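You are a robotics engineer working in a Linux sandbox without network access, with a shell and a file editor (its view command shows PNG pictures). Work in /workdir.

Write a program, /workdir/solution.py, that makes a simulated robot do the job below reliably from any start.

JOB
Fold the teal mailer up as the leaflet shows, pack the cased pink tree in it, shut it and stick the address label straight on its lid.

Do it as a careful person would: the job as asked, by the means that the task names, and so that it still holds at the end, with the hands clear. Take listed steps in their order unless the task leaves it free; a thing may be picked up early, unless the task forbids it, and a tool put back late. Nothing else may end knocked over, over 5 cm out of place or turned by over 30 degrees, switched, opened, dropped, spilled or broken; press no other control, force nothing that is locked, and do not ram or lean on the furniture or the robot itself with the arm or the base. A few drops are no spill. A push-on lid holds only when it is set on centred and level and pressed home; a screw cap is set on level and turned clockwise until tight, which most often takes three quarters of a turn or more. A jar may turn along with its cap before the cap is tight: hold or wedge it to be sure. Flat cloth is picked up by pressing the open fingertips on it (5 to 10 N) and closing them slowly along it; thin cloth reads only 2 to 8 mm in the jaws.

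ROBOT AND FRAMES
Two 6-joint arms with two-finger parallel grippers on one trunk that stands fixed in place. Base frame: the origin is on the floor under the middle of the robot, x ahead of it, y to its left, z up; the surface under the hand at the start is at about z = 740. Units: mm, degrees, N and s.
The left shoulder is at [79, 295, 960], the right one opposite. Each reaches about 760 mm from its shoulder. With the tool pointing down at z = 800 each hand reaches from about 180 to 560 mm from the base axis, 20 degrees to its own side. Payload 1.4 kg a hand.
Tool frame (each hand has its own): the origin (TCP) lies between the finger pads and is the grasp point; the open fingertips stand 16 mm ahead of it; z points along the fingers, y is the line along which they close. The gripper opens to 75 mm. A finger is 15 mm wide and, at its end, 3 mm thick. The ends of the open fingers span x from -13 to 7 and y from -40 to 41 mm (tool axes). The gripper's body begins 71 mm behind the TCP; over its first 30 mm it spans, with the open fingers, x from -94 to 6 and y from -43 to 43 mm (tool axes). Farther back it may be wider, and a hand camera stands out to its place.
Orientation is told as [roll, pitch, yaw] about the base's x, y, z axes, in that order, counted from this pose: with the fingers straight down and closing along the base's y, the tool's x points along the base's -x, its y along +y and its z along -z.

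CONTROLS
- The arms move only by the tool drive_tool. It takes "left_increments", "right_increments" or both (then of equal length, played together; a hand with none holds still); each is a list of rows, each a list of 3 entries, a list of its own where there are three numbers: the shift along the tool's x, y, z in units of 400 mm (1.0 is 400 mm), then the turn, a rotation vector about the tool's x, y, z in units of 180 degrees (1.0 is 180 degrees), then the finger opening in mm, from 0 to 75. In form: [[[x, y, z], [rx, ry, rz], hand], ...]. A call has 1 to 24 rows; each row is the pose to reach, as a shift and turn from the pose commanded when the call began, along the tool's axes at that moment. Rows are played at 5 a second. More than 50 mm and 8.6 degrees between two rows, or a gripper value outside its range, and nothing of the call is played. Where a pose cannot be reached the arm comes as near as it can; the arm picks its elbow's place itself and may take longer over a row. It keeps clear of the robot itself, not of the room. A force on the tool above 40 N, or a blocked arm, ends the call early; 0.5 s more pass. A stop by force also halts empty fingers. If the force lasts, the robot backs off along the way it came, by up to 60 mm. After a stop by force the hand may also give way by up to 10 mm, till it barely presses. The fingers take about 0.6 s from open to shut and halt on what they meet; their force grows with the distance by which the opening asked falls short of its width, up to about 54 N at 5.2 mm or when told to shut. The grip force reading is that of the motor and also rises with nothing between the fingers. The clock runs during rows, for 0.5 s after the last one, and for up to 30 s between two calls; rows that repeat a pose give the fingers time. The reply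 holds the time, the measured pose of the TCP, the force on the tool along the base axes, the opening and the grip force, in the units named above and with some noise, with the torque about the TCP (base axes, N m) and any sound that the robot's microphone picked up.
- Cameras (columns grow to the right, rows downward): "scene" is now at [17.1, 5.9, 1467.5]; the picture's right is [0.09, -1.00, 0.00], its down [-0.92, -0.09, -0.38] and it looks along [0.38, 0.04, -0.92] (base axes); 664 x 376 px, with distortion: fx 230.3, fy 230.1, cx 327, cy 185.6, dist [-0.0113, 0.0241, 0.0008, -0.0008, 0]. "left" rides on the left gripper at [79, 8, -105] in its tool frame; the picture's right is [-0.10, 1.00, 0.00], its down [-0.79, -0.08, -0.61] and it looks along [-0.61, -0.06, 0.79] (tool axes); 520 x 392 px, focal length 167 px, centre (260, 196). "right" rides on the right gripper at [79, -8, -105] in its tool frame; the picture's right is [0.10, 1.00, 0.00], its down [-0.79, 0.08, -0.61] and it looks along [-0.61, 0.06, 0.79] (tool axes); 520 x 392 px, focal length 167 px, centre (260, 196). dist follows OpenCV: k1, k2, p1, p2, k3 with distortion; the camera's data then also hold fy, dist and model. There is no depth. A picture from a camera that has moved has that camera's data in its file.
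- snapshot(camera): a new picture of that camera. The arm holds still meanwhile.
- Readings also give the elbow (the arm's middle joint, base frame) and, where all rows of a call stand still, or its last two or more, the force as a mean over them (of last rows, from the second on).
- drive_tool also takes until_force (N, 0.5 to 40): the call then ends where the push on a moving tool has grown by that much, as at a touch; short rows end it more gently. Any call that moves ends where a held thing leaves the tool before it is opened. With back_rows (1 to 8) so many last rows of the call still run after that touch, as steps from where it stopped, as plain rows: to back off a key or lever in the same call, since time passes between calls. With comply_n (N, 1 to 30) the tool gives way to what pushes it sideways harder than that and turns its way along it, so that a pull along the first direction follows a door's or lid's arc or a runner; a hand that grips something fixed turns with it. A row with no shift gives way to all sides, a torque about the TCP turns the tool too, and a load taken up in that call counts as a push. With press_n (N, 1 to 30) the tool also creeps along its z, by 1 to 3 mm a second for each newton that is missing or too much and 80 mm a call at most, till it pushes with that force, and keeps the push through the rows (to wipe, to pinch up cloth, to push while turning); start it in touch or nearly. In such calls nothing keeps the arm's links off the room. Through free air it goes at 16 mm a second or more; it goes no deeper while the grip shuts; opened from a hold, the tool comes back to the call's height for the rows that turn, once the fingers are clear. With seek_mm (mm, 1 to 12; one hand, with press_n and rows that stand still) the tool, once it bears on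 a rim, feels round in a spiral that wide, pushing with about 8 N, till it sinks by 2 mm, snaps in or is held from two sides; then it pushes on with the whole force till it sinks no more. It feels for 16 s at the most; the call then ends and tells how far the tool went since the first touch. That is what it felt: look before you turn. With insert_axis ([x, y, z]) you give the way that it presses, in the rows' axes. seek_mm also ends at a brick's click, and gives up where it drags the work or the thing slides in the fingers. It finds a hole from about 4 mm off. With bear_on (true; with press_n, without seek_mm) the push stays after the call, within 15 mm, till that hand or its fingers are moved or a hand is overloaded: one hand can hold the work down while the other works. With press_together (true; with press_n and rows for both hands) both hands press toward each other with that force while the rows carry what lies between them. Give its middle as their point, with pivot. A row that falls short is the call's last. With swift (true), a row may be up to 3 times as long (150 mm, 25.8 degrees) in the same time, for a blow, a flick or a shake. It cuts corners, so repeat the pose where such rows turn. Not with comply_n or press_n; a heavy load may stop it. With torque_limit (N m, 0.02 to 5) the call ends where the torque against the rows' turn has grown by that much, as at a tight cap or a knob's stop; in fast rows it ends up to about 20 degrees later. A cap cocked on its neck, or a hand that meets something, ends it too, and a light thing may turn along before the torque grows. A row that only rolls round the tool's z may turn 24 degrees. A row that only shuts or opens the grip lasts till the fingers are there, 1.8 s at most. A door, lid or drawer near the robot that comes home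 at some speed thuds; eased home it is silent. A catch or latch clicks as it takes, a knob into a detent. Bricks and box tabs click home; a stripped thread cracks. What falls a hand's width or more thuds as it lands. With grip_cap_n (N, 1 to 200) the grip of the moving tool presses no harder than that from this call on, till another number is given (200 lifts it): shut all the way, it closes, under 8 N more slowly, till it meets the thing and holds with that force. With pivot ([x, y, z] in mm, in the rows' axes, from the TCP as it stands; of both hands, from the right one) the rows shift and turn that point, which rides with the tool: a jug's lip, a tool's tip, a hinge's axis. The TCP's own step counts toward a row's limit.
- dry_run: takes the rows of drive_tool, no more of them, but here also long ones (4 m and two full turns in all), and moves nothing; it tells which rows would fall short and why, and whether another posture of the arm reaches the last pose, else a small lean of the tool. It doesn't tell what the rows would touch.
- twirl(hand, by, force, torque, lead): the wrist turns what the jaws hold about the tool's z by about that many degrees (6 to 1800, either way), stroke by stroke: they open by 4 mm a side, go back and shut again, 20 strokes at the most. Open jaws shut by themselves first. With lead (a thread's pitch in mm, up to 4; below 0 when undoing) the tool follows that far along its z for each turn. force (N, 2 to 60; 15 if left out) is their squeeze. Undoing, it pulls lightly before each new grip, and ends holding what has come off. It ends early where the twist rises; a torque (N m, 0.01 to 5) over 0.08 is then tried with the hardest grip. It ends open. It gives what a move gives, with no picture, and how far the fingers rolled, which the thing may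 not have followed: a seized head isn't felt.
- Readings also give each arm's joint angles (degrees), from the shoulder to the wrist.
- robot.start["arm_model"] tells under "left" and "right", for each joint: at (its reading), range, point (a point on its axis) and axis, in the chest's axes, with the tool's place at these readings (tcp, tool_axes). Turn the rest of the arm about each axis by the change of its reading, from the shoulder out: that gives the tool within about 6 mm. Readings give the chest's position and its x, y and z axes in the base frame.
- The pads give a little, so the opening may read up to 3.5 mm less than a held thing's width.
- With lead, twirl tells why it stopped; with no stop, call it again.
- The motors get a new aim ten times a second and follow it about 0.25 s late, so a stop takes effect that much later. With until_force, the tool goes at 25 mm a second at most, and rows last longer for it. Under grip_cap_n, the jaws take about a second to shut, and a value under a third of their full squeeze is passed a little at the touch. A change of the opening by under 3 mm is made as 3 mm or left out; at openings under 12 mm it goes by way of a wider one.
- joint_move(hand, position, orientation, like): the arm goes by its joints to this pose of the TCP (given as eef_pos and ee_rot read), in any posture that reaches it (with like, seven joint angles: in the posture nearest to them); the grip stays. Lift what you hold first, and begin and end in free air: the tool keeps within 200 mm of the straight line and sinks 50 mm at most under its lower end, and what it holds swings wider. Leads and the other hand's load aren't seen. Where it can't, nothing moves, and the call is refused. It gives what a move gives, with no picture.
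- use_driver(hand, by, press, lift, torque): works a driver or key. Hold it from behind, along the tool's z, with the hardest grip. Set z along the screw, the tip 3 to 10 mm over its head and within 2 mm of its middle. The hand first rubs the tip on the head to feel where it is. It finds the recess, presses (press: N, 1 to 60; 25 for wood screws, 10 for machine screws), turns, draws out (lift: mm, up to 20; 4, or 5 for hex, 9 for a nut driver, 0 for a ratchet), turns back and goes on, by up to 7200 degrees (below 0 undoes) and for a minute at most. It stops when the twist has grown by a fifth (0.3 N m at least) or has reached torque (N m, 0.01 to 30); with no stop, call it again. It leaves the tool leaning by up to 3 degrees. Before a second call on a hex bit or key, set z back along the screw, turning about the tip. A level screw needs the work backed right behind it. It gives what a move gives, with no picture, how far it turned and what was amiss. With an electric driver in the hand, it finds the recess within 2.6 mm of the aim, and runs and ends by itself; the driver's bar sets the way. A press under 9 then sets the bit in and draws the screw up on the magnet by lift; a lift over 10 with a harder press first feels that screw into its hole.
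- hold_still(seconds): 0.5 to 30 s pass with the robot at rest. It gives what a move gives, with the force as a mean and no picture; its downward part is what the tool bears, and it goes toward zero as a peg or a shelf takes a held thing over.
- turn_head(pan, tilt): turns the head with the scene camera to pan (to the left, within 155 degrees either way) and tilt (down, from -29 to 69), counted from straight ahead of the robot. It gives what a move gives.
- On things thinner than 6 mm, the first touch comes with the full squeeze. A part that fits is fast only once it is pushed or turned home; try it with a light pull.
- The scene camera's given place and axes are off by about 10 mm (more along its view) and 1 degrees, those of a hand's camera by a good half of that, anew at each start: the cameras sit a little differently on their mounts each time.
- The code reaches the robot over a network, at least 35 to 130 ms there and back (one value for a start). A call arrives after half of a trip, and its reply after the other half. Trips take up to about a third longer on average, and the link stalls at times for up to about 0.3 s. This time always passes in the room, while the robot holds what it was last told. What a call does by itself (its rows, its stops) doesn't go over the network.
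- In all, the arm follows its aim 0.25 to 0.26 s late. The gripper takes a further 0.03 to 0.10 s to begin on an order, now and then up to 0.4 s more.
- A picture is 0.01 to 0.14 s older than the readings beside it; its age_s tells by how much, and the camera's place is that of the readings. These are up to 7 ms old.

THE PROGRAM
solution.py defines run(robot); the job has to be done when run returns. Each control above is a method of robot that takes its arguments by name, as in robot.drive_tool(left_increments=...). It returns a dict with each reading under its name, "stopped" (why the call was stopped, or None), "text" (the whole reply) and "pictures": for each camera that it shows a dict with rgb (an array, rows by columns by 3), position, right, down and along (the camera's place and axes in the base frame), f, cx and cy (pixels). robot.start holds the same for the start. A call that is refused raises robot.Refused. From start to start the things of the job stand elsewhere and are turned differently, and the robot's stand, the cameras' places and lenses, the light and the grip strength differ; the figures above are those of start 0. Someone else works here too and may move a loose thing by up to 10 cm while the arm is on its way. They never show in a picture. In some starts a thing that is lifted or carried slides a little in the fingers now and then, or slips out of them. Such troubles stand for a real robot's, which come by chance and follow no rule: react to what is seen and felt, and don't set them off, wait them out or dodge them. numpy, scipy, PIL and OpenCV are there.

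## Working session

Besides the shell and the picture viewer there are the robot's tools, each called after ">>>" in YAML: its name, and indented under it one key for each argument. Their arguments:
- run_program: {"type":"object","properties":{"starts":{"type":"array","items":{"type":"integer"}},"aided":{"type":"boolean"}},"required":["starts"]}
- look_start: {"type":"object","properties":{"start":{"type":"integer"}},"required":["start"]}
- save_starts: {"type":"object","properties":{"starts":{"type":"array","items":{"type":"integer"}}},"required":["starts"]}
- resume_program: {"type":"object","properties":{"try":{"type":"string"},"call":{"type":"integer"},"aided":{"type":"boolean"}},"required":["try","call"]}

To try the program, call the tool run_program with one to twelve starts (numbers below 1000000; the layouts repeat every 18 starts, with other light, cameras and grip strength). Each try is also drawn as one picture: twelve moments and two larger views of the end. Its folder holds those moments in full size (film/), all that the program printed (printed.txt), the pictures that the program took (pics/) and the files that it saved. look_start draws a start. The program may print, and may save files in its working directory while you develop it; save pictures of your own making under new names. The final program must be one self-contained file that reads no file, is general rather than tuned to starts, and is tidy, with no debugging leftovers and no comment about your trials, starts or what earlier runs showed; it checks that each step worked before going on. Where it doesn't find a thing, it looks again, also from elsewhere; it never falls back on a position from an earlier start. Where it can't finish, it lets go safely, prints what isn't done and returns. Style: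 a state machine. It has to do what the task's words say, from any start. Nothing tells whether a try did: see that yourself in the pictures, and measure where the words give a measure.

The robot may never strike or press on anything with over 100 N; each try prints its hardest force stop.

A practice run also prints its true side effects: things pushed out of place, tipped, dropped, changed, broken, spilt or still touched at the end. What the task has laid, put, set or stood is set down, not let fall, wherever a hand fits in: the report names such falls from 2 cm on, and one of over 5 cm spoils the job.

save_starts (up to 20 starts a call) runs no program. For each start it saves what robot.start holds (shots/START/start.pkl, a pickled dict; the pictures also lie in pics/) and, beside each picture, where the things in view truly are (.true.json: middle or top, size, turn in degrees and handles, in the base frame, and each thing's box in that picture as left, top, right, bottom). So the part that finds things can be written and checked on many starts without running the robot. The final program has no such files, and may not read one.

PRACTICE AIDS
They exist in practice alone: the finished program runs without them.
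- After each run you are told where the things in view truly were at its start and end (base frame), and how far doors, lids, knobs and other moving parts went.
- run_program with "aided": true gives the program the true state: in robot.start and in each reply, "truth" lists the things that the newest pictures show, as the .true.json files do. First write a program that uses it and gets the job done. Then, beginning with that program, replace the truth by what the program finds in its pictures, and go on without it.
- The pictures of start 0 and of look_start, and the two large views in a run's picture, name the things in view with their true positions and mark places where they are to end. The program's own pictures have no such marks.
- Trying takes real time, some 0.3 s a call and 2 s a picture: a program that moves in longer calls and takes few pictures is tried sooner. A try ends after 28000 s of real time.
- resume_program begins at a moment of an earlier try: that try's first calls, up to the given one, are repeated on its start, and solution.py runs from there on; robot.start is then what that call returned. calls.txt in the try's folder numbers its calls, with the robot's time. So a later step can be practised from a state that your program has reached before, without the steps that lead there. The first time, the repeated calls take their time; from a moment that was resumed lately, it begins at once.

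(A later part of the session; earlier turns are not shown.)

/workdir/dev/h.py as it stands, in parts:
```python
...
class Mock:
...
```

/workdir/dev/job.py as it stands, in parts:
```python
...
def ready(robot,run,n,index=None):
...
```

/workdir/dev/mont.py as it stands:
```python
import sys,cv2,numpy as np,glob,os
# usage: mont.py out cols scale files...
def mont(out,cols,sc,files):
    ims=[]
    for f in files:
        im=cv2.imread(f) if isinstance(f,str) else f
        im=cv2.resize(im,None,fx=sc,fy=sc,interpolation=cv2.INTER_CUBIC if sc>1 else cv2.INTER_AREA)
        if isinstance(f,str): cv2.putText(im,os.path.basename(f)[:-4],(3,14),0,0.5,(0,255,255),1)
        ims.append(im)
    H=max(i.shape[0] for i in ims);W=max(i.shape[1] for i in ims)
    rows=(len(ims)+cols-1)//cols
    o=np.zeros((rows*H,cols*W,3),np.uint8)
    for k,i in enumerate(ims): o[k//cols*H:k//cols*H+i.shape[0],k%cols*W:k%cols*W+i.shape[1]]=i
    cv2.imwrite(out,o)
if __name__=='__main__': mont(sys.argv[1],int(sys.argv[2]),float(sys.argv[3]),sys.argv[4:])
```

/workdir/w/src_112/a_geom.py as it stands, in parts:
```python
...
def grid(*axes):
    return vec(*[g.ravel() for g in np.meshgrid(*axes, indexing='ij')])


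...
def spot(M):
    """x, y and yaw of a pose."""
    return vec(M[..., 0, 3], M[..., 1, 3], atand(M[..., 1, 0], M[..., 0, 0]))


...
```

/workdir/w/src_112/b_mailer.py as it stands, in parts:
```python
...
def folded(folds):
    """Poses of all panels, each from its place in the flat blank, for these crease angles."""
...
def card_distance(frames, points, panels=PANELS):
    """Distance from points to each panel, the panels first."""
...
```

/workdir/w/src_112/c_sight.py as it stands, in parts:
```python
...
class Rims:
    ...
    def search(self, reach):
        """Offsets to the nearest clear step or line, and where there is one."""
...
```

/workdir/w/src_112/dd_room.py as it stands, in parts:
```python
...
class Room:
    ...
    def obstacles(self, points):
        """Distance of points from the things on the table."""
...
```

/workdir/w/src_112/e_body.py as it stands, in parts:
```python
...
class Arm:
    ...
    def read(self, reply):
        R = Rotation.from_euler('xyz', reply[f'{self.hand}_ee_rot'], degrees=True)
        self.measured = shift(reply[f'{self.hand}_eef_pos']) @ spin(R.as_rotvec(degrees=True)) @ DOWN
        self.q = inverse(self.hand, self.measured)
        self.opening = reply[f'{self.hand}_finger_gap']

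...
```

View /workdir/w/b.png

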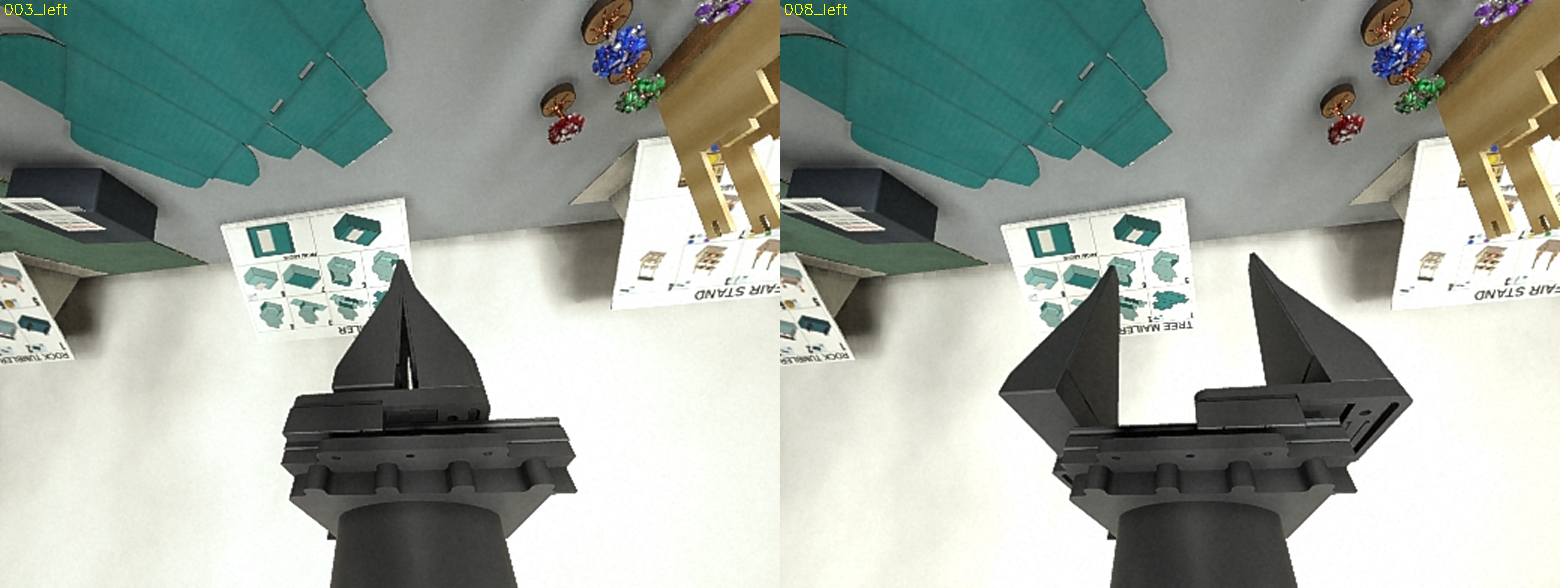

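View /workdir/w/a.png

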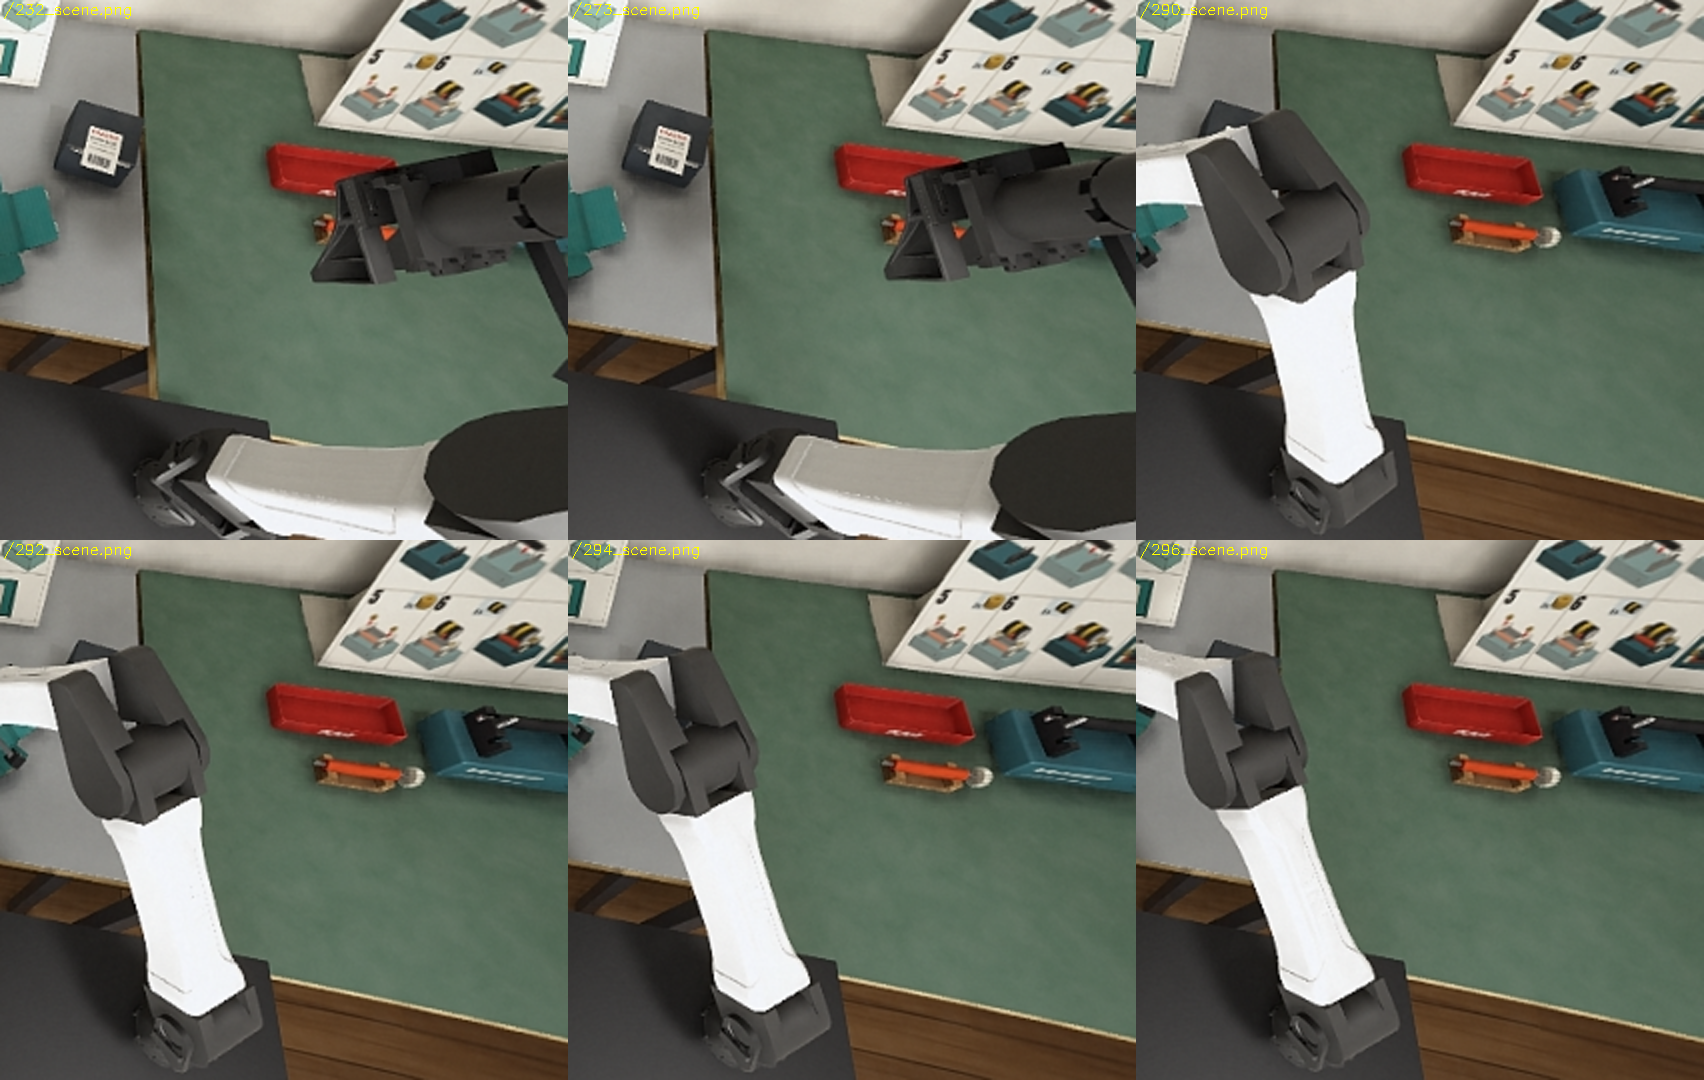

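```bash
cd /workdir; awk '$1>=745 && $1<=776 && !($2=="r" && /close_side/)' runs/112_start26/log.txt | cut -c1-120 ; echo; awk '$1>=1262 && $1<=1300 && !($2=="r" && /close_side/)' runs/112_start26/log.txt | cut -c1-120; echo;  awk '$1>=553 && $1<=580 && !($2=="r" && /close_side/)' runs/112_start54/log.txt | cut -c1-120
```

```text
745 l [-23.9 128.3 54.8] err [-3.9 -0.4 -1.4] rot [1 1 -1] F [-4 0 -2] gap 75>74.6 0N close_side<fold
746 l [-21.9 129.6 54.0] err [-1.8 1.0 -2.2] rot [0 0 -0] F [-5 1 -1] gap 75>74.6 0N settle<close_side
747 l [-20.8 129.1 54.6] err [-0.8 0.4 -1.6] rot [0 0 0] F [-2 1 1] gap 75>74.6 0N settle<close_side
748 l [-23.4 131.5 48.7] err [-3.4 -0.6 -1.7] rot [1 1 -1] F [-2 2 -2] gap 75>74.6 0N close_side<fold
749 l [-23.2 119.9 34.5] err [-3.1 0.5 -3.1] rot [1 1 -1] F [-5 0 -0] gap 75>74.6 0N close_side<fold
750 l [-21.9 110.5 42.9] err [-2.0 -0.1 -2.8] rot [1 0 -1] F [-3 1 2] gap 75>74.6 0N strive<close_side
751 l [-21.8 99.3 50.4] err [-2.0 -4.5 -0.4] rot [-0 0 -1] F [-5 2 2] gap 75>74.6 0N strive<close_side
752 l [-22.0 94.2 53.2] err [-2.0 -3.1 -1.3] rot [0 0 -1] F [-6 1 2] gap 75>74.6 0N strive<close_side
753 l [-23.6 88.4 54.2] err [-3.1 -1.1 -2.7] rot [0 1 -1] F [-5 0 2] gap 75>74.6 1N strive<close_side
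754 l [-23.9 81.0 55.2] err [-3.4 -0.2 -2.5] rot [1 1 -1] F [-2 -0 -1] gap 75>74.6 0N strive<close_side
755 l [-24.0 81.0 55.1] err [-3.6 -0.1 -2.5] rot [1 1 -1] F [-1 -0 -1] gap 75>74.6 1N reach<close_side
756 l [-23.8 87.8 47.7] err [-2.4 -3.8 -0.5] rot [-0 0 -1] F [-3 1 0] gap 48>54.1 0N reach<close_side
757 l [-22.5 88.7 47.0] err [-1.1 -3.6 0.1] rot [-0 0 -1] F [-1 -0 -0] gap 46>45.1 0N reach<close_side
758 l [-22.4 91.0 44.5] err [-1.0 -1.5 -0.8] rot [0 0 -1] F [-0 -1 -1] gap 46>45.2 1N reach<close_side
759 l [-21.0 91.7 33.1] err [0.2 -4.2 0.8] rot [-0 -0 -1] F [-0 1 -3] gap 46>45.2 1N reach<close_side
760 l [-21.2 93.7 31.2] err [-0.1 -2.2 -1.0] rot [-0 -0 -0] F [2 -1 -2] gap 39>38.2 3N reach<close_side
761 l [-20.4 93.9 28.3] err [0.7 -7.2 5.0] rot [-1 -0 -1] F [-1 3 -5] gap 39>37.9 2N reach<close_side
762 l [-21.1 95.7 27.3] err [-0.2 -5.5 4.0] rot [-1 -0 -0] F [1 0 -6] gap 29>30.1 13N reach<close_side
763 l [-18.6 96.3 29.3] err [0.0 0.0 0.0] rot [0 0 -0] F [0 0 0] gap 29>29.9 5N reach<close_side
764 l [-21.1 95.9 25.9] err [-0.2 -5.2 2.6] rot [-2 -0 -0] F [4 -4 -6] gap 29>29.4 3N reach<close_side
765 l [-21.2 97.6 25.9] err [0.6 -9.7 2.6] rot [-3 0 0] F [5 -8 -7] gap 29>29.9 6N reach<close_side
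766 l [-20.7 100.0 26.0] err [1.1 -7.3 2.7] rot [-3 0 1] F [4 -5 -8] gap 20>23.0 16N reach<close_side
767 l [-19.6 101.8 25.2] err [2.3 -8.5 1.4] rot [-3 -0 0] F [3 -3 -2] gap 22>23.1 7N reach<close_side
768 l [-18.6 106.9 25.6] err [3.2 -3.4 1.9] rot [-2 -1 1] F [0 -1 -2] gap 0>10.5 20N close_side<fold
769 l [-19.0 109.4 18.4] err [3.4 3.2 -4.1] rot [2 -1 -1] F [-2 4 3] gap 0>10.9 24N reach<close_side
770 l [-19.0 109.3 18.4] err [3.4 3.0 -4.1] rot [2 -1 -1] F [-2 4 3] gap 0>10.9 17N close_side<fold
771 l [-22.4 107.9 20.6] err [1.8 -1.8 -12.7] rot [-1 -0 -0] F [2 -4 -10] gap 0>8.8 14N reach<close_side
772 l [-23.4 108.8 24.9] err [0.8 -3.1 -13.3] rot [-4 1 2] F [-0 -6 -15] gap 0>14.1 18N reach<close_side
773 l [-26.9 110.3 19.2] err [-3.5 1.4 -5.8] rot [0 1 -0] F [-0 0 1] gap 22>22.3 0N close_side<fold
774 l [-26.5 108.8 16.8] err [-2.3 -1.8 -6.9] rot [-0 1 -0] F [-1 2 1] gap 22>22.1 0N reach<close_side
775 l [-26.6 109.1 21.1] err [-2.4 -1.5 -2.7] rot [-2 1 1] F [2 -3 -1] gap 0>9.9 28N close_side<fold
776 l [-26.7 115.9 10.3] err [-2.5 8.3 -12.3] rot [4 -0 -1] F [-5 7 6] gap 0>9.9 29N reach<close_side

1262 l [-23.7 80.2 55.5] err [-3.5 1.0 -2.1] rot [-0 0 0] F [4 -1 1] gap 75>75.0 0N strive<close_side
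1263 l [-23.7 80.3 55.2] err [-3.5 1.1 -2.5] rot [-0 0 0] F [3 -1 1] gap 75>75.0 0N reach<close_side
1264 l [-22.4 88.1 48.3] err [-1.3 -1.4 0.0] rot [-0 0 -0] F [6 2 -0] gap 48>51.3 0N reach<close_side
1265 l [-21.9 89.3 46.8] err [-0.7 -0.7 -0.1] rot [-0 -0 -0] F [-1 -2 1] gap 46>45.6 1N reach<close_side
1266 l [-21.5 90.5 44.6] err [-0.4 0.6 -0.7] rot [-0 -0 0] F [1 -1 0] gap 46>45.6 0N reach<close_side
1267 l [-19.7 90.4 35.0] err [0.3 -2.9 2.7] rot [-1 -1 0] F [7 1 -4] gap 46>45.6 1N reach<close_side
1268 l [-19.7 93.0 34.4] err [0.2 -0.5 2.1] rot [-1 -0 0] F [4 -0 -4] gap 39>38.4 4N reach<close_side
1269 l [-17.8 94.5 30.3] err [2.1 -4.1 7.1] rot [-1 -1 -0] F [4 0 -7] gap 39>38.1 1N reach<close_side
1270 l [-17.9 97.0 29.6] err [2.0 -1.7 6.3] rot [-1 -1 0] F [7 -0 -7] gap 29>30.8 14N reach<close_side
1271 l [-17.8 97.3 29.6] err [2.1 -1.4 6.4] rot [-1 -1 0] F [7 -0 -8] gap 29>29.8 10N reach<close_side
1272 l [-17.7 97.6 29.5] err [2.1 -1.1 6.3] rot [-1 -1 0] F [4 -1 -8] gap 29>29.2 6N reach<close_side
1273 l [-13.2 101.3 32.7] err [0.0 0.0 0.0] rot [-0 -0 0] F [0 0 0] gap 29>29.1 6N reach<close_side
1274 l [-17.3 100.4 29.6] err [2.6 -6.8 6.3] rot [-2 -1 -0] F [10 -0 -10] gap 29>29.1 5N reach<close_side
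1275 l [-17.3 103.3 28.5] err [1.5 -3.1 5.3] rot [-2 -1 1] F [8 -1 -10] gap 20>21.8 16N reach<close_side
1276 l [-17.5 103.4 27.8] err [1.4 -3.0 4.5] rot [-2 -1 1] F [6 -1 -10] gap 20>20.9 10N reach<close_side
1277 l [-12.0 108.0 30.5] err [0.0 0.0 0.0] rot [-0 0 -0] F [0 0 0] gap 20>19.6 3N reach<close_side
1278 l [-27.6 103.3 14.5] err [-8.7 -3.1 -8.8] rot [-2 2 0] F [3 -1 -8] gap 20>19.0 1N reach<close_side
1279 l [-28.5 103.9 13.8] err [-10.5 -5.1 -10.0] rot [-1 2 -0] F [4 1 -2] gap 22>22.3 0N reach<close_side
1280 l [-28.5 106.1 13.5] err [-10.4 -2.8 -10.2] rot [-2 2 1] F [-0 -0 -2] gap 0>11.9 17N close_side<fold
1281 l [-24.3 109.3 8.7] err [-6.3 3.2 -13.8] rot [4 2 -1] F [-6 2 3] gap 0>9.9 23N reach<close_side
1282 l [-24.6 109.2 8.5] err [-6.6 3.1 -14.1] rot [4 2 -1] F [-6 3 3] gap 0>9.9 17N close_side<fold
1283 l [-28.4 103.9 9.8] err [-10.2 -3.1 -23.4] rot [-1 3 0] F [-8 -2 -8] gap 0>9.2 13N reach<close_side
1284 l [-32.0 103.5 10.8] err [-13.0 -6.1 -27.4] rot [-9 2 2] F [-1 -6 -14] gap 0>11.6 16N reach<close_side
1285 l [-32.2 100.7 8.5] err [-0.2 -2.9 -2.2] rot [-1 0 -0] F [0 0 -0] gap 22>22.3 0N close_side<fold
1286 l [-31.6 103.9 10.6] err [-12.0 -5.1 -13.1] rot [-1 3 0] F [2 1 0] gap 22>21.8 1N reach<close_side
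1287 l [-31.4 104.1 12.8] err [-11.8 -5.0 -10.9] rot [-3 2 1] F [1 -1 -1] gap 0>10.9 18N close_side<fold
1288 l [-26.5 110.2 7.6] err [-7.0 3.9 -15.0] rot [5 2 -0] F [-2 4 4] gap 0>9.9 26N reach<close_side
1289 l [-26.7 110.4 7.4] err [-7.1 4.0 -15.1] rot [5 2 -0] F [-2 4 4] gap 0>9.9 27N close_side<fold
1290 l [-31.5 104.2 6.9] err [-11.1 -4.4 -26.3] rot [-1 3 0] F [-12 -1 -6] gap 0>9.0 22N reach<close_side
1291 l [-37.4 103.7 8.5] err [-16.3 -7.4 -29.7] rot [-8 3 3] F [-2 -5 -14] gap 0>12.9 11N reach<close_side
1292 l [-37.0 105.8 7.5] err [0.4 2.2 -1.0] rot [1 -0 0] F [1 0 0] gap 22>23.3 0N close_side<fold
1293 l [-34.8 105.5 8.9] err [-12.7 -4.8 -14.9] rot [-1 3 -1] F [-0 1 1] gap 22>21.6 1N reach<close_side
1294 l [-35.1 104.3 10.3] err [-13.0 -6.1 -13.5] rot [-3 3 1] F [-1 -0 -0] gap 0>11.1 17N close_side<fold
1295 l [-26.8 113.7 7.1] err [-5.1 6.1 -15.4] rot [5 2 0] F [-4 4 5] gap 0>10.2 26N reach<close_side
1296 l [-26.9 113.9 7.1] err [-5.2 6.3 -15.4] rot [5 2 0] F [-4 4 5] gap 0>10.2 26N close_side<fold
1297 l [-37.2 106.8 3.9] err [-13.3 -4.0 -29.4] rot [-2 3 1] F [-2 -1 -5] gap 0>9.4 22N reach<close_side
1298 l [-44.4 104.1 5.8] err [-20.0 -9.5 -32.4] rot [-9 3 3] F [-1 -5 -14] gap 0>11.7 21N reach<close_side
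1299 l [-44.2 108.5 7.0] err [0.2 4.4 1.2] rot [1 -0 0] F [2 0 -1] gap 22>21.6 0N close_side<fold
1300 l [-43.7 109.4 7.3] err [0.5 0.8 0.3] rot [0 -0 -0] F [0 -0 -0] gap 22>21.6 0N close_side<fold

553 l [-11.2 124.3 29.5] err [-4.8 1.6 -4.9] rot [-0 1 0] F [-1 -3 4] gap 75>74.9 0N strive<close_side
554 l [-10.9 124.0 30.2] err [-4.4 0.8 -4.2] rot [-0 1 0] F [-0 -3 4] gap 75>74.9 0N strive<close_side
555 l [-7.8 104.1 49.3] err [-1.3 -6.5 1.5] rot [-0 0 -0] F [1 -1 2] gap 75>74.9 0N strive<close_side
556 l [-9.7 89.4 53.1] err [-4.2 -8.5 -2.1] rot [-1 1 -1] F [-2 -3 2] gap 75>74.9 0N strive<close_side
557 l [-10.9 80.0 52.2] err [-5.2 -3.0 -5.5] rot [-0 1 -0] F [0 -3 2] gap 75>74.9 0N strive<close_side
558 l [-9.6 83.0 52.6] err [-4.1 0.0 -5.1] rot [0 1 0] F [-2 -2 1] gap 75>74.9 0N reach<close_side
559 l [-8.6 83.0 53.3] err [-2.6 0.6 -4.4] rot [0 1 0] F [-3 -2 2] gap 75>74.9 0N reach<close_side
560 l [-3.9 91.6 51.9] err [2.2 -1.0 3.6] rot [-0 -1 -0] F [2 -0 0] gap 48>57.6 1N reach<close_side
561 l [-4.3 93.0 48.0] err [1.9 -0.3 1.0] rot [0 -1 -0] F [2 -1 1] gap 46>46.1 0N reach<close_side
562 l [-3.9 92.4 48.4] err [2.5 -1.0 3.1] rot [-0 -1 0] F [8 -2 -1] gap 46>46.1 0N reach<close_side
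563 l [-3.6 91.8 47.7] err [2.2 -1.0 2.5] rot [-0 -1 0] F [3 -1 -2] gap 46>46.1 0N reach<close_side
564 l [-3.2 92.4 34.3] err [2.7 -4.0 2.0] rot [-1 -1 -0] F [6 -0 -3] gap 46>46.1 1N reach<close_side
565 l [-3.1 95.4 33.1] err [2.8 -1.0 0.8] rot [0 -1 0] F [3 -0 -3] gap 39>39.0 1N reach<close_side
566 l [-3.5 96.7 24.3] err [2.4 -4.8 1.0] rot [-1 -1 -0] F [4 0 -4] gap 39>39.0 1N reach<close_side
567 l [-4.7 100.2 21.8] err [1.2 -1.3 -1.5] rot [-0 -0 0] F [2 0 -4] gap 29>28.2 2N reach<close_side
568 l [-5.0 104.1 22.0] err [0.9 -5.7 -1.3] rot [-1 -0 -0] F [4 -1 -4] gap 29>28.2 2N reach<close_side
569 l [-1.4 109.9 24.3] err [0.0 0.0 0.0] rot [-0 -0 -0] F [0 0 0] gap 20>19.5 2N reach<close_side
570 l [-7.1 107.9 21.3] err [-1.2 -1.7 -2.0] rot [-1 0 0] F [0 -1 -3] gap 20>19.5 2N reach<close_side
571 l [-10.7 110.6 17.4] err [-4.9 -2.9 -6.4] rot [-1 1 -0] F [1 -0 -0] gap 22>22.1 0N reach<close_side
572 l [-11.1 110.1 18.0] err [-5.3 -3.4 -5.7] rot [-3 1 1] F [-1 -0 -1] gap 0>10.6 18N close_side<fold
573 l [-11.8 114.3 12.9] err [-6.4 4.4 -9.6] rot [4 1 -0] F [-4 4 3] gap 0>9.6 30N reach<close_side
574 l [-11.9 114.4 12.9] err [-6.5 4.5 -9.6] rot [4 1 -0] F [-3 4 3] gap 0>9.6 30N close_side<fold
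575 l [-13.6 110.0 13.2] err [-6.6 -2.4 -20.1] rot [-1 2 0] F [-3 -0 -8] gap 0>9.0 25N reach<close_side
576 l [-15.3 109.6 16.1] err [-8.3 -5.3 -22.1] rot [-6 2 3] F [-0 -4 -15] gap 0>12.8 18N reach<close_side
577 l [-28.2 111.6 9.2] err [-12.8 2.0 -6.9] rot [0 2 0] F [6 -1 -1] gap 22>23.0 0N close_side<fold
578 l [-25.4 113.3 9.4] err [-18.3 -0.3 -14.4] rot [-0 4 -0] F [-1 1 0] gap 22>23.0 0N reach<close_side
579 l [-23.8 112.0 12.9] err [-16.8 -1.7 -10.8] rot [-3 3 2] F [-1 -1 -2] gap 0>9.9 22N close_side<fold
580 l [-23.8 116.7 5.7] err [-16.8 5.9 -16.9] rot [4 4 -1] F [-5 3 4] gap 0>9.9 23N reach<close_side
```

```bash
cd /workdir; cat > dev/t81.py <<'E'
"largest error in strive, by state"
import re,glob,sys,collections
R=collections.defaultdict(list)
for d in sorted(sum((glob.glob('/workdir/runs/'+p) for p in sys.argv[1:]),[])):
    L=open(d+'/log.txt').read().split('\n'); start=0
    for i,l in enumerate(L):
        if l.startswith('##'):
            e=[sum(float(v)**2 for v in re.search(r'err \[(.*?)\]',x)[1].split())**.5 for x in L[start:i] if 'strive<' in x]
            if e: R[' '.join(l.split()[2:-1])].append((round(max(e)),l.split()[-1][:2]))
            start=i+1
for k,v in R.items(): print(k,' '.join(f"{a}{'' if b=='Tr' else b}" for a,b in sorted(v)))
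E
python3 dev/t81.py '106_*' '107_*' '111_*' '112_*'; awk '$1>=725 && $1<=752' runs/112_start97/log.txt | grep -v "^[0-9]* r" | cut -c1-130 | tail -22; grep -A3 "close the left" runs/112_start97/printed.txt | cut -c1-200
```

```text
raise the back wall 3 4 5 5 6 6 7 7 7 8 8 8 8 8 9 10 10 11 13
fold in the left back ear 3 3 3 4 4 4 5 5 5 5 6 6 6 6 7 7 7 7 12
fold in the left front ear 3 4 4 5 5 5 5 5 5 5 5 5 5 6 6 7 7 8 9
fold in the right back ear 3 3 4 4 4 5 5 5 6 6 6 6 7 7 10 15 18 22 27
fold in the right front ear 3 4 4 4 4 5 5 5 5 6 6 6 6 6 6 6 7 9 11
crease the top of the left side 1 3 3 3 3 3 4 4 5 5 5 5 5 5 6 7 7 8 10
close the left side 5Fa 5Fa 5 6Fa 6Fa 6 6 7Fa 7 7 7 7 8Fa 8 8 8 8 8 8 9Fa 9TR 9 9 10Fa 10Fa 10 10 11Fa 12Fa 12 15Fa 15TR 15 15 16 18 18 22 51TR 54Fa
crease the top of the right side 4 4 5 6 6 6 6 7 9 10 11 12 13 14 20
close the right side 4TR 4 4 4 5 5 5 5 6Fa 6Fa 6Fa 6 7 7 8 9Fa 9Fa 10Fa 10Fa 10Fa 10 10 11Fa 13TR 14TR 14TR 16TR 17TR 18TR 18TR 18TR 19TR 26TR 50
bend the tuck flap 8 9 10 10 10 10 11 11 11 11 19 20 20
bend the left wing 4 5 5 6 6 7 7 8 8 8 8 8 9 10 11 11 13
bend the right wing 4 4 5 5 5 5 5 5 5 6 6 6 6 7 7 7 8
shut the lid 6 6 6 7 7 7 7 8 8 9 9 10 11
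730 l [-6.1 100.9 20.6] err [0.1 -7.6 -2.7] rot [-3 -0 -0] F [4 -3 -4] gap 29>28.3 2N reach<close_side
731 l [-2.6 105.6 23.3] err [0.0 0.0 0.0] rot [0 -0 0] F [0 0 0] gap 20>18.9 2N reach<close_side
732 l [-10.0 104.5 18.5] err [-3.8 -3.9 -4.8] rot [-1 1 -1] F [-3 -0 -3] gap 20>18.7 2N reach<close_side
733 l [-13.1 108.8 17.0] err [-6.6 -2.9 -6.8] rot [-1 2 -1] F [-3 1 -0] gap 22>21.8 0N reach<close_side
734 l [-12.4 106.8 18.3] err [-5.9 -4.9 -5.4] rot [-3 1 0] F [1 -2 -2] gap 0>10.6 18N close_side<fold
735 l [-11.2 116.0 12.0] err [-5.5 8.3 -10.6] rot [4 1 -1] F [-7 6 7] gap 0>9.7 28N reach<close_side
736 l [-11.2 116.1 12.0] err [-5.5 8.4 -10.6] rot [4 1 -1] F [-7 6 7] gap 0>9.7 29N close_side<fold
737 l [-17.2 110.4 10.9] err [-8.5 -3.4 -22.4] rot [-2 2 -0] F [-5 0 -1] gap 0>9.0 24N reach<close_side
738 l [-20.8 109.9 14.3] err [-11.6 -6.4 -23.9] rot [-7 3 3] F [-2 -4 -13] gap 0>13.0 16N reach<close_side
739 l [-27.0 115.8 9.0] err [-6.1 5.8 -5.3] rot [1 2 -0] F [-0 -1 0] gap 22>21.8 0N close_side<fold
740 l [-23.5 117.3 10.9] err [-14.1 2.1 -12.8] rot [1 3 -0] F [-3 3 2] gap 22>21.8 0N reach<close_side
741 l [-21.4 114.0 12.7] err [-12.1 -1.2 -11.0] rot [-2 3 1] F [-2 1 -0] gap 0>10.8 17N close_side<fold
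742 l [-20.9 122.5 7.6] err [-11.6 10.5 -14.9] rot [5 3 -0] F [-7 7 7] gap 0>9.7 28N reach<close_side
743 l [-20.9 122.7 7.6] err [-11.7 10.7 -14.9] rot [5 3 -0] F [-7 7 7] gap 0>9.7 27N close_side<fold
744 l [-32.6 114.8 3.7] err [-21.0 -3.4 -29.6] rot [-2 5 0] F [-5 3 -1] gap 0>9.2 25N reach<close_side
745 l [-34.5 114.4 6.8] err [-22.5 -6.6 -31.4] rot [-7 5 3] F [0 -5 -12] gap 0>13.7 14N reach<close_side
746 l [-33.2 117.1 7.4] err [1.4 2.7 0.6] rot [-0 -0 2] F [-1 -0 -1] gap 0>12.6 8N close_side<fold
747 l [-31.4 118.4 9.9] err [0.0 0.0 0.0] rot [0 -0 -0] F [0 0 0] gap 24>23.8 0N close_side<fold
748 l [-32.7 117.7 8.2] err [-1.2 -0.7 -1.7] rot [0 -2 0] F [11 -3 3] gap 24>23.8 0N back_off<recover
749 l [-33.8 125.5 10.5] err [-2.3 7.0 0.6] rot [2 -2 1] F [11 -2 2] gap 48>47.5 0N back_off<recover
750 l [-64.9 112.8 37.8] err [-7.7 0.1 -8.5] rot [1 -0 0] F [8 -2 7] gap 48>47.9 0N back_off<recover
751 l [-199.8 389.3 251.9] err [-5.1 -5.3 -6.2] rot [0 1 -0] F [12 14 18] gap 48>47.9 0N travel<park
696-747 [14] close the left side: TROUBLE | back ?/87 lid ?/2 Lfear 90/81 Lbear 90/76 Louter 90/16 Ltop 80/67 Linner 100/6 Rfear 79/80 Rbear 75/75 | box 431 18 -9 est 441 20 -11 132s 469M
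close the left side: a move ended early: out of reach
  spot [460. 180.  30.] 6s
  advance 773 7 True [460. 180.  30.] 35s
  use rr 2 [[0, -28, 58], [0, -28, -2]] hold front 26 2 at [462. 180.  30.] 47s
```

```bash
cd /workdir; grep -A22 "crease the top of the right" runs/112_start22/printed.txt | cut -c1-210;  awk '$1>=764 && $1<=783' runs/112_start22/log.txt | cut -c1-150
```

```text
667-723 [16] crease the top of the right side: True | lid 0/-2 Louter 90/89 Linner 100/100 Rfear ?/81 Rbear ?/76 Router ?/27 Rtop ?/67 Rinner ?/10 Rwing ?/1 | box 374 251 21 est 383 246 20 200s 457M
  use rr 9 [[0, -40, 42], [0, -40, 0]] hold front 26 7 at [383. 246.  20.] 0s
  !! 762 heard: click, click
  !! 763 right hand out of reach, approached as far as the arm can: row 4 (row 4: the arm would meet the other arm; short by 7.0 mm and 3.0 degrees)
723-763 [17] close the right side: TROUBLE | front 90/90 back 85/87 Lbear 90/90 Rfear 90/85 Rbear 90/76 Router 90/25 Rtop 82/67 Rinner 99/6 | box 375 249 20 est 381 248 20 126s 457M
close the right side: a move ended early: out of reach
  STOP 769 stopped in row 1 (right hand): the force on the tool passed its limit at 64 N (the readings are from after the stop); the commanded pose is now the measured one
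  use rr 9 [[0, -40, 42], [0, -40, 0]] hold front 26 0 at [384. 247.  19.] 0s
775-827 [17] close the right side: True | Rfear ?/89 Rbear ?/89 Router ?/89 Rtop ?/80 Rinner ?/100 | box 376 250 19 est 385 245 17 145s 457M
827-829 [19] pack the tree: TROUBLE |  | box 376 250 19 est 385 245 17 3s 457M
pack the tree: there is no place where the hands can do it
832-834 [19] pack the tree: TROUBLE |  | box 376 250 19 est 385 245 17 19s 457M
pack the tree: there is no place where the hands can do it
837-839 [19] pack the tree: TROUBLE |  | box 376 250 19 est 385 245 17 2s 457M
pack the tree: there is no place where the hands can do it
842-844 [19] pack the tree: TROUBLE |  | box 376 250 19 est 385 245 17 30s 457M
pack the tree: there is no place where the hands can do it
847-849 [19] pack the tree: TROUBLE |  | box 376 250 19 est 385 244 17 2s 457M
pack the tree: there is no place where the hands can do it
852-871 [19] pack the tree: TROUBLE |  | box 376 250 19 est 385 245 17 33s 457M
pack the tree: the case is not where it was
  spot [360.   0.  30.] 13s
   fit 879 left 0.52 68
764 l [-57.3 33.0 49.1] err [0.0 -0.0 0.0] rot [-0 -0 -0] F [-0 -0 -0] gap 0>2.7 25N back_off<recover
765 l [-69.2 43.7 36.5] err [-11.9 10.7 -12.6] rot [3 2 1] F [1 -0 8] gap 27>26.7 0N back_off<recover
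766 l [-69.5 72.0 70.6] err [-12.2 8.9 -12.1] rot [4 3 1] F [1 5 7] gap 27>26.9 0N back_off<recover
767 l [-1.1 178.6 268.7] err [-2.4 -5.8 -7.5] rot [5 3 1] F [-7 22 1] gap 27>26.9 0N travel<park
768 r [-15.1 -111.5 13.6] err [-0.2 -0.1 -0.2] rot [-0 -0 0] F [2 1 -0] gap 0>11.6 17N back_off<recover
769 r [-13.9 -116.4 8.2] err [0.0 0.0 0.0] rot [0 -0 0] F [0 0 0] gap 36>27.5 0N back_off<recover
771 r [-284.1 -633.0 263.3] err [9.7 -3.5 4.8] rot [-1 2 1] F [-30 19 -28] gap 36>35.5 0N travel<park
772 r [-295.0 -628.2 257.7] err [-1.1 1.3 -0.8] rot [1 -0 -0] F [-0 2 -1] gap 36>35.5 0N travel<park
775 LOOK scene left right 0.81 983 11.7s front ?/86 back ?/88 lid 0/-3 Lfear ?/90 Lbear 90/90 Louter 90/88 Ltop 80/80 Linner 100/100 Lwing 4/6 Rfear ?
776 l [-68.2 44.5 102.9] err [-1.6 0.9 0.3] rot [0 -0 0] F [2 -0 -1] gap 27>26.9 0N travel<approach
777 l [-68.3 44.6 102.9] err [-1.7 0.9 0.3] rot [0 -0 0] F [2 -0 -1] gap 26>26.9 0N travel<approach
778 LOOK left 0.74 163 0.4s front 89/86 back 85/88 lid 0/-4 Lfear ?/90 Lbear ?/90 Louter 90/88 Ltop 80/80 Linner 100/100 Lwing 4/6 Rfear 90/85 Rbear ?
779 l [-68.3 43.8 101.7] err [-1.8 0.2 -0.9] rot [0 0 -0] F [5 2 0] gap 26>26.9 0N settle<approach
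780 l [-64.5 43.4 49.6] err [-1.8 -0.2 -1.1] rot [0 0 -0] F [2 2 -1] gap 26>26.9 0N take_card<hold
781 l [-65.2 43.4 48.4] err [-2.5 -0.3 -2.2] rot [0 1 -0] F [-1 2 1] gap 12>11.7 0N take_card<hold
782 l [-65.2 43.6 48.3] err [-2.5 -0.1 -2.4] rot [0 1 -0] F [-1 1 1] gap 0>2.4 52N take_card<hold
783 l [-58.6 42.3 51.0] err [0.4 -1.3 0.2] rot [0 -0 -0] F [4 3 -1] gap 0>2.4 52N hold<fold
```

```bash
cd /workdir; head -8 runs/112_start22/printed.txt | cut -c1-160; grep -A12 "the case is not where" runs/112_start22/printed.txt | cut -c1-180; cat src/dd_room.py; ls runs/112_start22/fit8[2-7]*.jpg
```

```text
0-16 [0] find where the cameras sit: True |  | box 387 115 -49 est 0 0 0 14s 149M
16-45 [1] survey the table: True |  | box 387 115 -49 est 392 109 -50 42s 387M
  case to [605. 340. 120.] [592.0, 353.0, 760.0]
45-64 [2] make room: True |  | box 387 115 -49 est 392 109 -50 44s 387M
  use ll 2 [[0, -1, -2], [0, -1, 47]] at [392. 109. -50.] 0s
  STOP 84 stopped in row 3 (left hand): the held thing left the tool; the commanded pose is now the measured one
64-92 [3] lift the left edge: True | Linner ?/26 | box 385 112 -48 est 390 107 -49 44s 387M
  spot [400.   0.  50.] 12s
pack the tree: the case is not where it was
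  spot [360.   0.  30.] 13s
   fit 879 left 0.52 68
  advance 890 9 True [360.   0.  30.] 33s
  use ll 4 [[-90, 0, 0], [-90, 0, 0]] at [364.  -0.  30.] 52s
  case to [364.  -0. 120.] [361.0, 7.0, 763.0]
874-927 [19] pack the tree: True |  | box 360 6 32 est 364 -0 30 105s 457M
  use rr 0 [[-30, -20, 10], [-30, -30, 10]] hold lid 34 5 at [364.  -0.  30.] 2s
927-963 [20] bend the tuck flap: True | tuck ?/70 | box 362 7 31 est 365 1 30 107s 457M
  use ll 3 [[30, 30, -50], [30, -10, -60]] hold tuck 30 5 at [365.   1.  30.] 1s
963-999 [21] bend the left wing: True | Lwing 90/87 | box 365 9 31 est 369 2 29 91s 457M
  use rr 0 [[-90, 50, 40], [-75, 30, 50]] hold tuck 30 6 at [369.   2.  29.] 2s
999-1036 [22] bend the right wing: True | Rwing ?/87 | box 364 9 30 est 368 2 28 85s 457M
from contextlib import contextmanager
from functools import cached_property
from scipy import ndimage
from d_belief import *

# ---------------------------------------------------------------------------
# The other things on the table
# ---------------------------------------------------------------------------

CASE = np.array([100.0, 52.0, 41.0])
LABEL, LABEL_HEIGHT = np.array([86.0, 56.0]), 75.0


def outline(half_x, half_y, z, count=8):
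    t = np.linspace(-0.9, 0.9, count)
    return np.vstack([grid(t * half_x, (-half_y, half_y), [z]), grid((-half_x, half_x), t * half_y, [z])])


class Tints:
    """Maps of how much each pixel of a picture has of a quality."""

    def __init__(self, view):
        self.view = view
        self.red, self.green, self.blue = np.moveaxis(view.rgb / np.maximum(view.light, 25)[..., None], 2, 0)

    @cached_property
    def pink(self):
        return np.clip(np.minimum(4 * (self.red - self.green), 8 * (self.blue - self.green) + 0.8), 0, 1)

    @cached_property
    def brown(self):
        return np.clip(np.minimum(3 * (self.red - self.blue) - 0.3, 8 * (self.green - self.blue)), 0, 1)

    @cached_property
    def teal(self):
        return np.clip(4 * (np.minimum(self.green, self.blue) - self.red) - 0.4, 0, 1)

    @cached_property
    def gaudy(self):
        """Coloured, but neither teal nor green."""
        return np.clip(5 * (np.maximum(self.red, self.blue - 0.2) - np.minimum(self.green, self.blue)) - 0.8, 0, 1)

    @cached_property
    def bright(self):
        """The logarithm of the brightness; teal does not count as dark."""
        return np.log(self.view.light + 1.5 * np.maximum(self.view.teal - 8, 0) + 10)

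    @cached_property
    def dark(self):
        return np.clip(2.2 - 4 * self.view.rgb.max(2) / np.percentile(self.view.light, 65), 0, 1)

    @cached_property
    def line(self):
        """Darker than both its sides."""
        around = cv2.morphologyEx(self.view.light, cv2.MORPH_CLOSE, np.ones((7, 7), np.uint8))
        return np.clip(2 * (1 - self.view.light / np.maximum(around, 20)), 0, 1)


class Pattern:
    """How a thing looks: parts of (tint, weight, points in its frame), and the score that makes it sure."""

    def __init__(self, enough, *parts):
        self.enough, self.parts = enough, parts

    def score(self, tints, camera, poses):
        total = 0
        for tint, weight, points in self.parts:
            pixels = tints.view.project(camera, carry(poses, points))
            values = ndimage.map_coordinates(getattr(tints, tint), pixels.T[::-1], order=1, mode='nearest')
            total = total + weight * values.mean(0) - (~tints.view.shows(pixels, 0)).mean(-1) * 0.3
        return total

    def find(self, tints, camera, spots, step=(8, 8, 10)):
        """The best pose on the table near any of the spots (x, y, yaw), or None."""
        if not len(spots):
            return None
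        scores = np.concatenate([self.score(tints, camera, on_table(*part.T))
                                 for part in np.array_split(spots, 1 + len(spots) // 5000)])
        best = spots[np.argsort(scores)[-36:]]
        around = grid(*3 * [(0, -1, 1)]) * step
        for scale in np.repeat((0.5, 0.25, 0.12, 0.05), 3):
            tries = best[:, None] + scale * around
            scores = self.score(tints, camera, on_table(*tries.reshape(-1, 3).T)).reshape(len(best), -1)
            best = tries[np.arange(len(best)), scores.argmax(1)]
        return on_table(*best[scores.max(1).argmax()]) if scores.max() > self.enough else None


def label_edges(reach):
    return [('bright', 0.5, outline(*(LABEL / 2 - reach), LABEL_HEIGHT)),
            ('bright', -0.5, outline(*(LABEL / 2 + reach), LABEL_HEIGHT))]


TREE = Pattern(1.0, ('pink', 0.8, grid((14, 24, 34), (-10, 0, 10), [24])),
               ('brown', 0.8, grid((-37, -31), (-10, 0, 10), [22])), ('line', 1.2, outline(48.5, 24.5, 3, 12)),
               ('gaudy', -1.5, outline(62, 40, 20)), ('gaudy', -0.7, grid((-15, -5), (-14, 14), [22])))
TREE_NEARBY = Pattern(0.9, *TREE.parts[:2], ('gaudy', -1.5, outline(56, 32, 0)),
                      *[('dark', 1.2, outline(49.5, 25.5, z, 12)) for z in (2, 6)],
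                      *[('dark', -0.87, outline(*size, 12)) for size in ((52, 28, -2), (46, 22, 11), (54, 30, 10))])
FEEDER = Pattern(0.6, *label_edges(4), ('bright', 0.5, grid((-30, 0, 30), (-15, 15), [LABEL_HEIGHT])),
                 ('bright', -0.25, grid((58, 88), (-45, 0, 45), [LABEL_HEIGHT])),
                 ('bright', -0.25, grid((0, 30), (-45, 45), [LABEL_HEIGHT])),
                 ('teal', -1, outline(55, 40, LABEL_HEIGHT)))
LABEL_ON_FEEDER = Pattern(0.4, *label_edges(1.2), *label_edges(3))
TREE_IN_MAILER = Pattern(0.5, *TREE.parts[:2])
LABEL_ON_LID = Pattern(0.8, ('teal', -1, outline(*(LABEL / 2 - 3), WALL)), ('teal', 1, outline(*(LABEL / 2 + 3), WALL)))
LEAFLET = Pattern(0.6, ('bright', 1, grid([5], np.linspace(-200, 200, 21), [3])),
                  ('bright', -1, grid([-6], np.linspace(-200, 200, 21), [0])),
                  ('teal', 0.4, grid((30, 40), (90, 105, 120), [45])),
                  ('teal', 0.4, grid((25, 45), (-65, -85, -140), [45])),
                  ('teal', -2, grid((-5, 5), np.linspace(-200, 200, 21), [3])),
                  ('teal', -1, grid((30, 40), (-190, -20, 20, 190), [45])))


def block(pose, low, high):
    """The planes that bound a box."""
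    return np.c_[np.vstack([np.eye(3), -np.eye(3)]), np.r_[-np.array(high), low]] @ inv(pose)


def find_tree(view, camera):
    tints, cells = Tints(view), grid(np.arange(150, 800, 7.0), np.arange(-450, 560, 7.0), [TABLE + 24])
    pixels = view.project(camera, cells)
    seen = view.shows(pixels) & (apply(inv(camera), cells)[:, 2] > 20)
    crowns = cells[seen & (sample(cv2.blur(tints.pink, (5, 5)), pixels[None])[0] > 0.3), None]
    yaws = np.arange(0, 360, 10)
    return TREE.find(tints, camera, vec(crowns[..., 0] - 24 * cosd(yaws), crowns[..., 1] - 24 * sind(yaws),
                                        yaws).reshape(-1, 3))


def find_feeder(view, camera):
    return FEEDER.find(Tints(view), camera, grid(np.arange(220, 760, 10.0), np.arange(-520, 520, 10.0),
                                                 np.arange(-60, 61, 15)))


def find_leaflet(view, camera):
    return LEAFLET.find(Tints(view), camera, grid(np.arange(520, 860, 6.0), np.arange(-240, 241, 20.0),
                                                  np.arange(-30, 31, 2)), (6, 20, 2))


FINDERS = {'tree': find_tree, 'feeder': find_feeder, 'leaflet': find_leaflet}


class Room:
    """What stands on the table, from a picture of the scene. Things that were not found are None."""

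    CELL, daring = 4.0, 0
    AXES = np.arange(0, 900, CELL), np.arange(-800, 800, CELL)

    def __init__(self, view, camera):
        tints = Tints(view)
        self.tree, self.feeder, self.leaflet = (find(view, camera) for find in FINDERS.values())
        xs, ys = self.AXES
        cells = grid(xs, ys, [TABLE]).reshape(len(xs), len(ys), 3)
        brown, teal, gaudy = (top_view(view, camera, image, cells)[0] for image in (tints.brown, tints.teal, tints.gaudy))
        middle = (abs(cells[..., 1]) < 300) & (teal < 0.3)
        floor = ((brown > 0.3) & middle).sum(1) > 0.6 * middle.sum(1)
        self.edge = max([185.0, *xs[floor & (xs < 450)]])
        clutter = (gaudy > 0.3) & (cells[..., 0] > self.edge + 8) & (cells[..., 0] < 760)
        if self.tree is not None:
            clutter &= (abs(apply(inv(self.tree), cells)[..., :2]) > CASE[:2] / 2 + 22).any(-1)
        low = ndimage.binary_opening(ndimage.binary_closing(clutter, np.ones((2, 2))), np.ones((5, 5)))
        tall = ndimage.binary_opening(clutter & (brown > 0.3), np.ones((16, 12)))
        self.clutter = [(self.CELL * ndimage.distance_transform_edt(~mask) - 4, TABLE + height)
                        for mask, height in ((low, 68), (tall, 220)) if mask.any()]

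    @contextmanager
    def without(self, name, daring=0):
        """A thing that a hand goes for is no obstacle meanwhile. The others are drawn generously, so a daring hand
        may come that much nearer to them."""
        pose, self.daring = getattr(self, name), daring
        setattr(self, name, None)
        try:
            yield pose
        finally:
            setattr(self, name, pose)
            self.daring = 0

    def obstacles(self, points):
        """Distance of points from the things on the table."""
        bodies = []
        if self.feeder is not None:
            bodies += [block(self.feeder, (-22, -60, 0), (102, 60, 77)), block(self.feeder, (-45, -30, 68), (0, 30, 77))]
        if self.leaflet is not None:
            bodies.append(block(self.leaflet @ spin(0, 33, 0), (-3, -230, -99), (300, 230, 420)))
        if self.tree is not None:
            bodies.append(block(self.tree, (-52, -28, 0), (52, 28, 42)))
        result = np.full(points.shape[:-1], 999.0)
        for planes in bodies:
            result = np.minimum(result, beyond(planes, points))
        i, j = ((points[..., k] - axis[0]).clip(0, np.ptp(axis)) / self.CELL + 0.5 for k, axis in enumerate(self.AXES))
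        for field, top in self.clutter:
            beside = field[i.astype(int), j.astype(int)].clip(0)
            result = np.minimum(result, np.sqrt(beside ** 2 + (points[..., 2] - top).clip(0) ** 2))
        return result + self.daring
runs/112_start22/fit827.jpg
runs/112_start22/fit832.jpg
runs/112_start22/fit837.jpg
runs/112_start22/fit842.jpg
runs/112_start22/fit847.jpg
runs/112_start22/fit852.jpg
runs/112_start22/fit874.jpg
runs/112_start22/fit879.jpg
```

```bash
cd /workdir; cat > dev/t82.py <<'E'
"obstacle map over the scene picture"
from job import *
a=sys.argv; b=ready(Mock(),a[1],int(a[2])); R=b.room
print('tree',R.tree is not None and spot(R.tree).round(),'feeder',spot(R.feeder).round(),'leaflet',R.leaflet is not None and spot(R.leaflet).round(),'edge',R.edge)
im=cv2.imread(f'/workdir/runs/{a[1]}/fit{int(a[2]):03d}.jpg'); print(im.shape)
g=grid(np.arange(800,150,-2.),np.arange(600,-600,-2.),[TABLE+20]).reshape(325,600,3)
d=R.obstacles(g); d2=R.obstacles(g+(0,0,100))
o=np.zeros((325,600,3),np.uint8)+200; o[d<=0]=(0,0,200); o[d2<=0]=(200,0,0)
o[card_distance(b.belief.box@folded(b.belief.folds),g).min(0)<19]=(120,120,0)
from mont import mont
im=cv2.resize(im,None,fx=1200/im.shape[1],fy=1200/im.shape[1])
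cv2.imwrite('/workdir/w/a.png',np.vstack([im[:700],cv2.resize(o,None,fx=2,fy=2)]))
E
cd dev; python3 t82.py 112_start22 832; awk '$1>=852 && $1<=874' ../runs/112_start22/log.txt | cut -c1-130
```

```text
tree [404. 478. 161.] feeder [ 393. -258.   10.] leaflet [673.  43.  -4.] edge 185.0
(784, 3408, 3)
852 LOOK scene left right 0.74 966 0.6s front ?/89 back ?/86 Lfear ?/90 Lbear 90/90 Louter 90/88 Ltop 80/80 Linner 100/100 Lwing 4
855 l [88.2 218.2 95.6] err [1.4 0.1 0.6] rot [-0 -0 -0] F [3 -0 -0] gap 26>25.7 0N travel<move_case
856 l [87.7 218.2 93.7] err [0.8 0.1 -1.3] rot [0 -0 0] F [1 0 0] gap 75>74.6 0N travel<move_case
858 l [-10.5 189.7 277.6] err [1.3 1.7 1.2] rot [0 -0 0] F [-3 -1 -3] gap 75>74.6 0N travel<park
860 l [86.5 218.5 96.1] err [-0.1 0.5 1.1] rot [-0 -0 0] F [5 -0 -0] gap 75>74.6 0N travel<move_case
862 l [-10.8 186.7 276.4] err [0.9 -1.3 -0.0] rot [0 -0 0] F [-2 3 -0] gap 75>74.6 0N travel<park
864 l [59.8 222.0 92.8] err [0.5 0.9 1.1] rot [-0 -0 -0] F [-1 -2 -2] gap 75>74.6 0N travel<move_case
866 l [-10.8 188.1 276.3] err [0.9 0.1 -0.1] rot [0 0 0] F [-2 1 0] gap 75>74.6 0N travel<park
868 l [86.3 219.0 96.2] err [-0.4 1.0 1.2] rot [-0 -0 0] F [3 -1 -0] gap 75>74.6 0N travel<move_case
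870 l [-11.4 187.6 274.6] err [0.4 -0.4 -1.8] rot [0 -0 0] F [1 2 3] gap 75>74.6 0N travel<park
874 LOOK scene left right 0.73 958 0.6s front ?/89 back ?/86 Lfear ?/90 Lbear ?/90 Louter 90/88 Ltop 80/80 Linner 100/100 Lwing 4/
```

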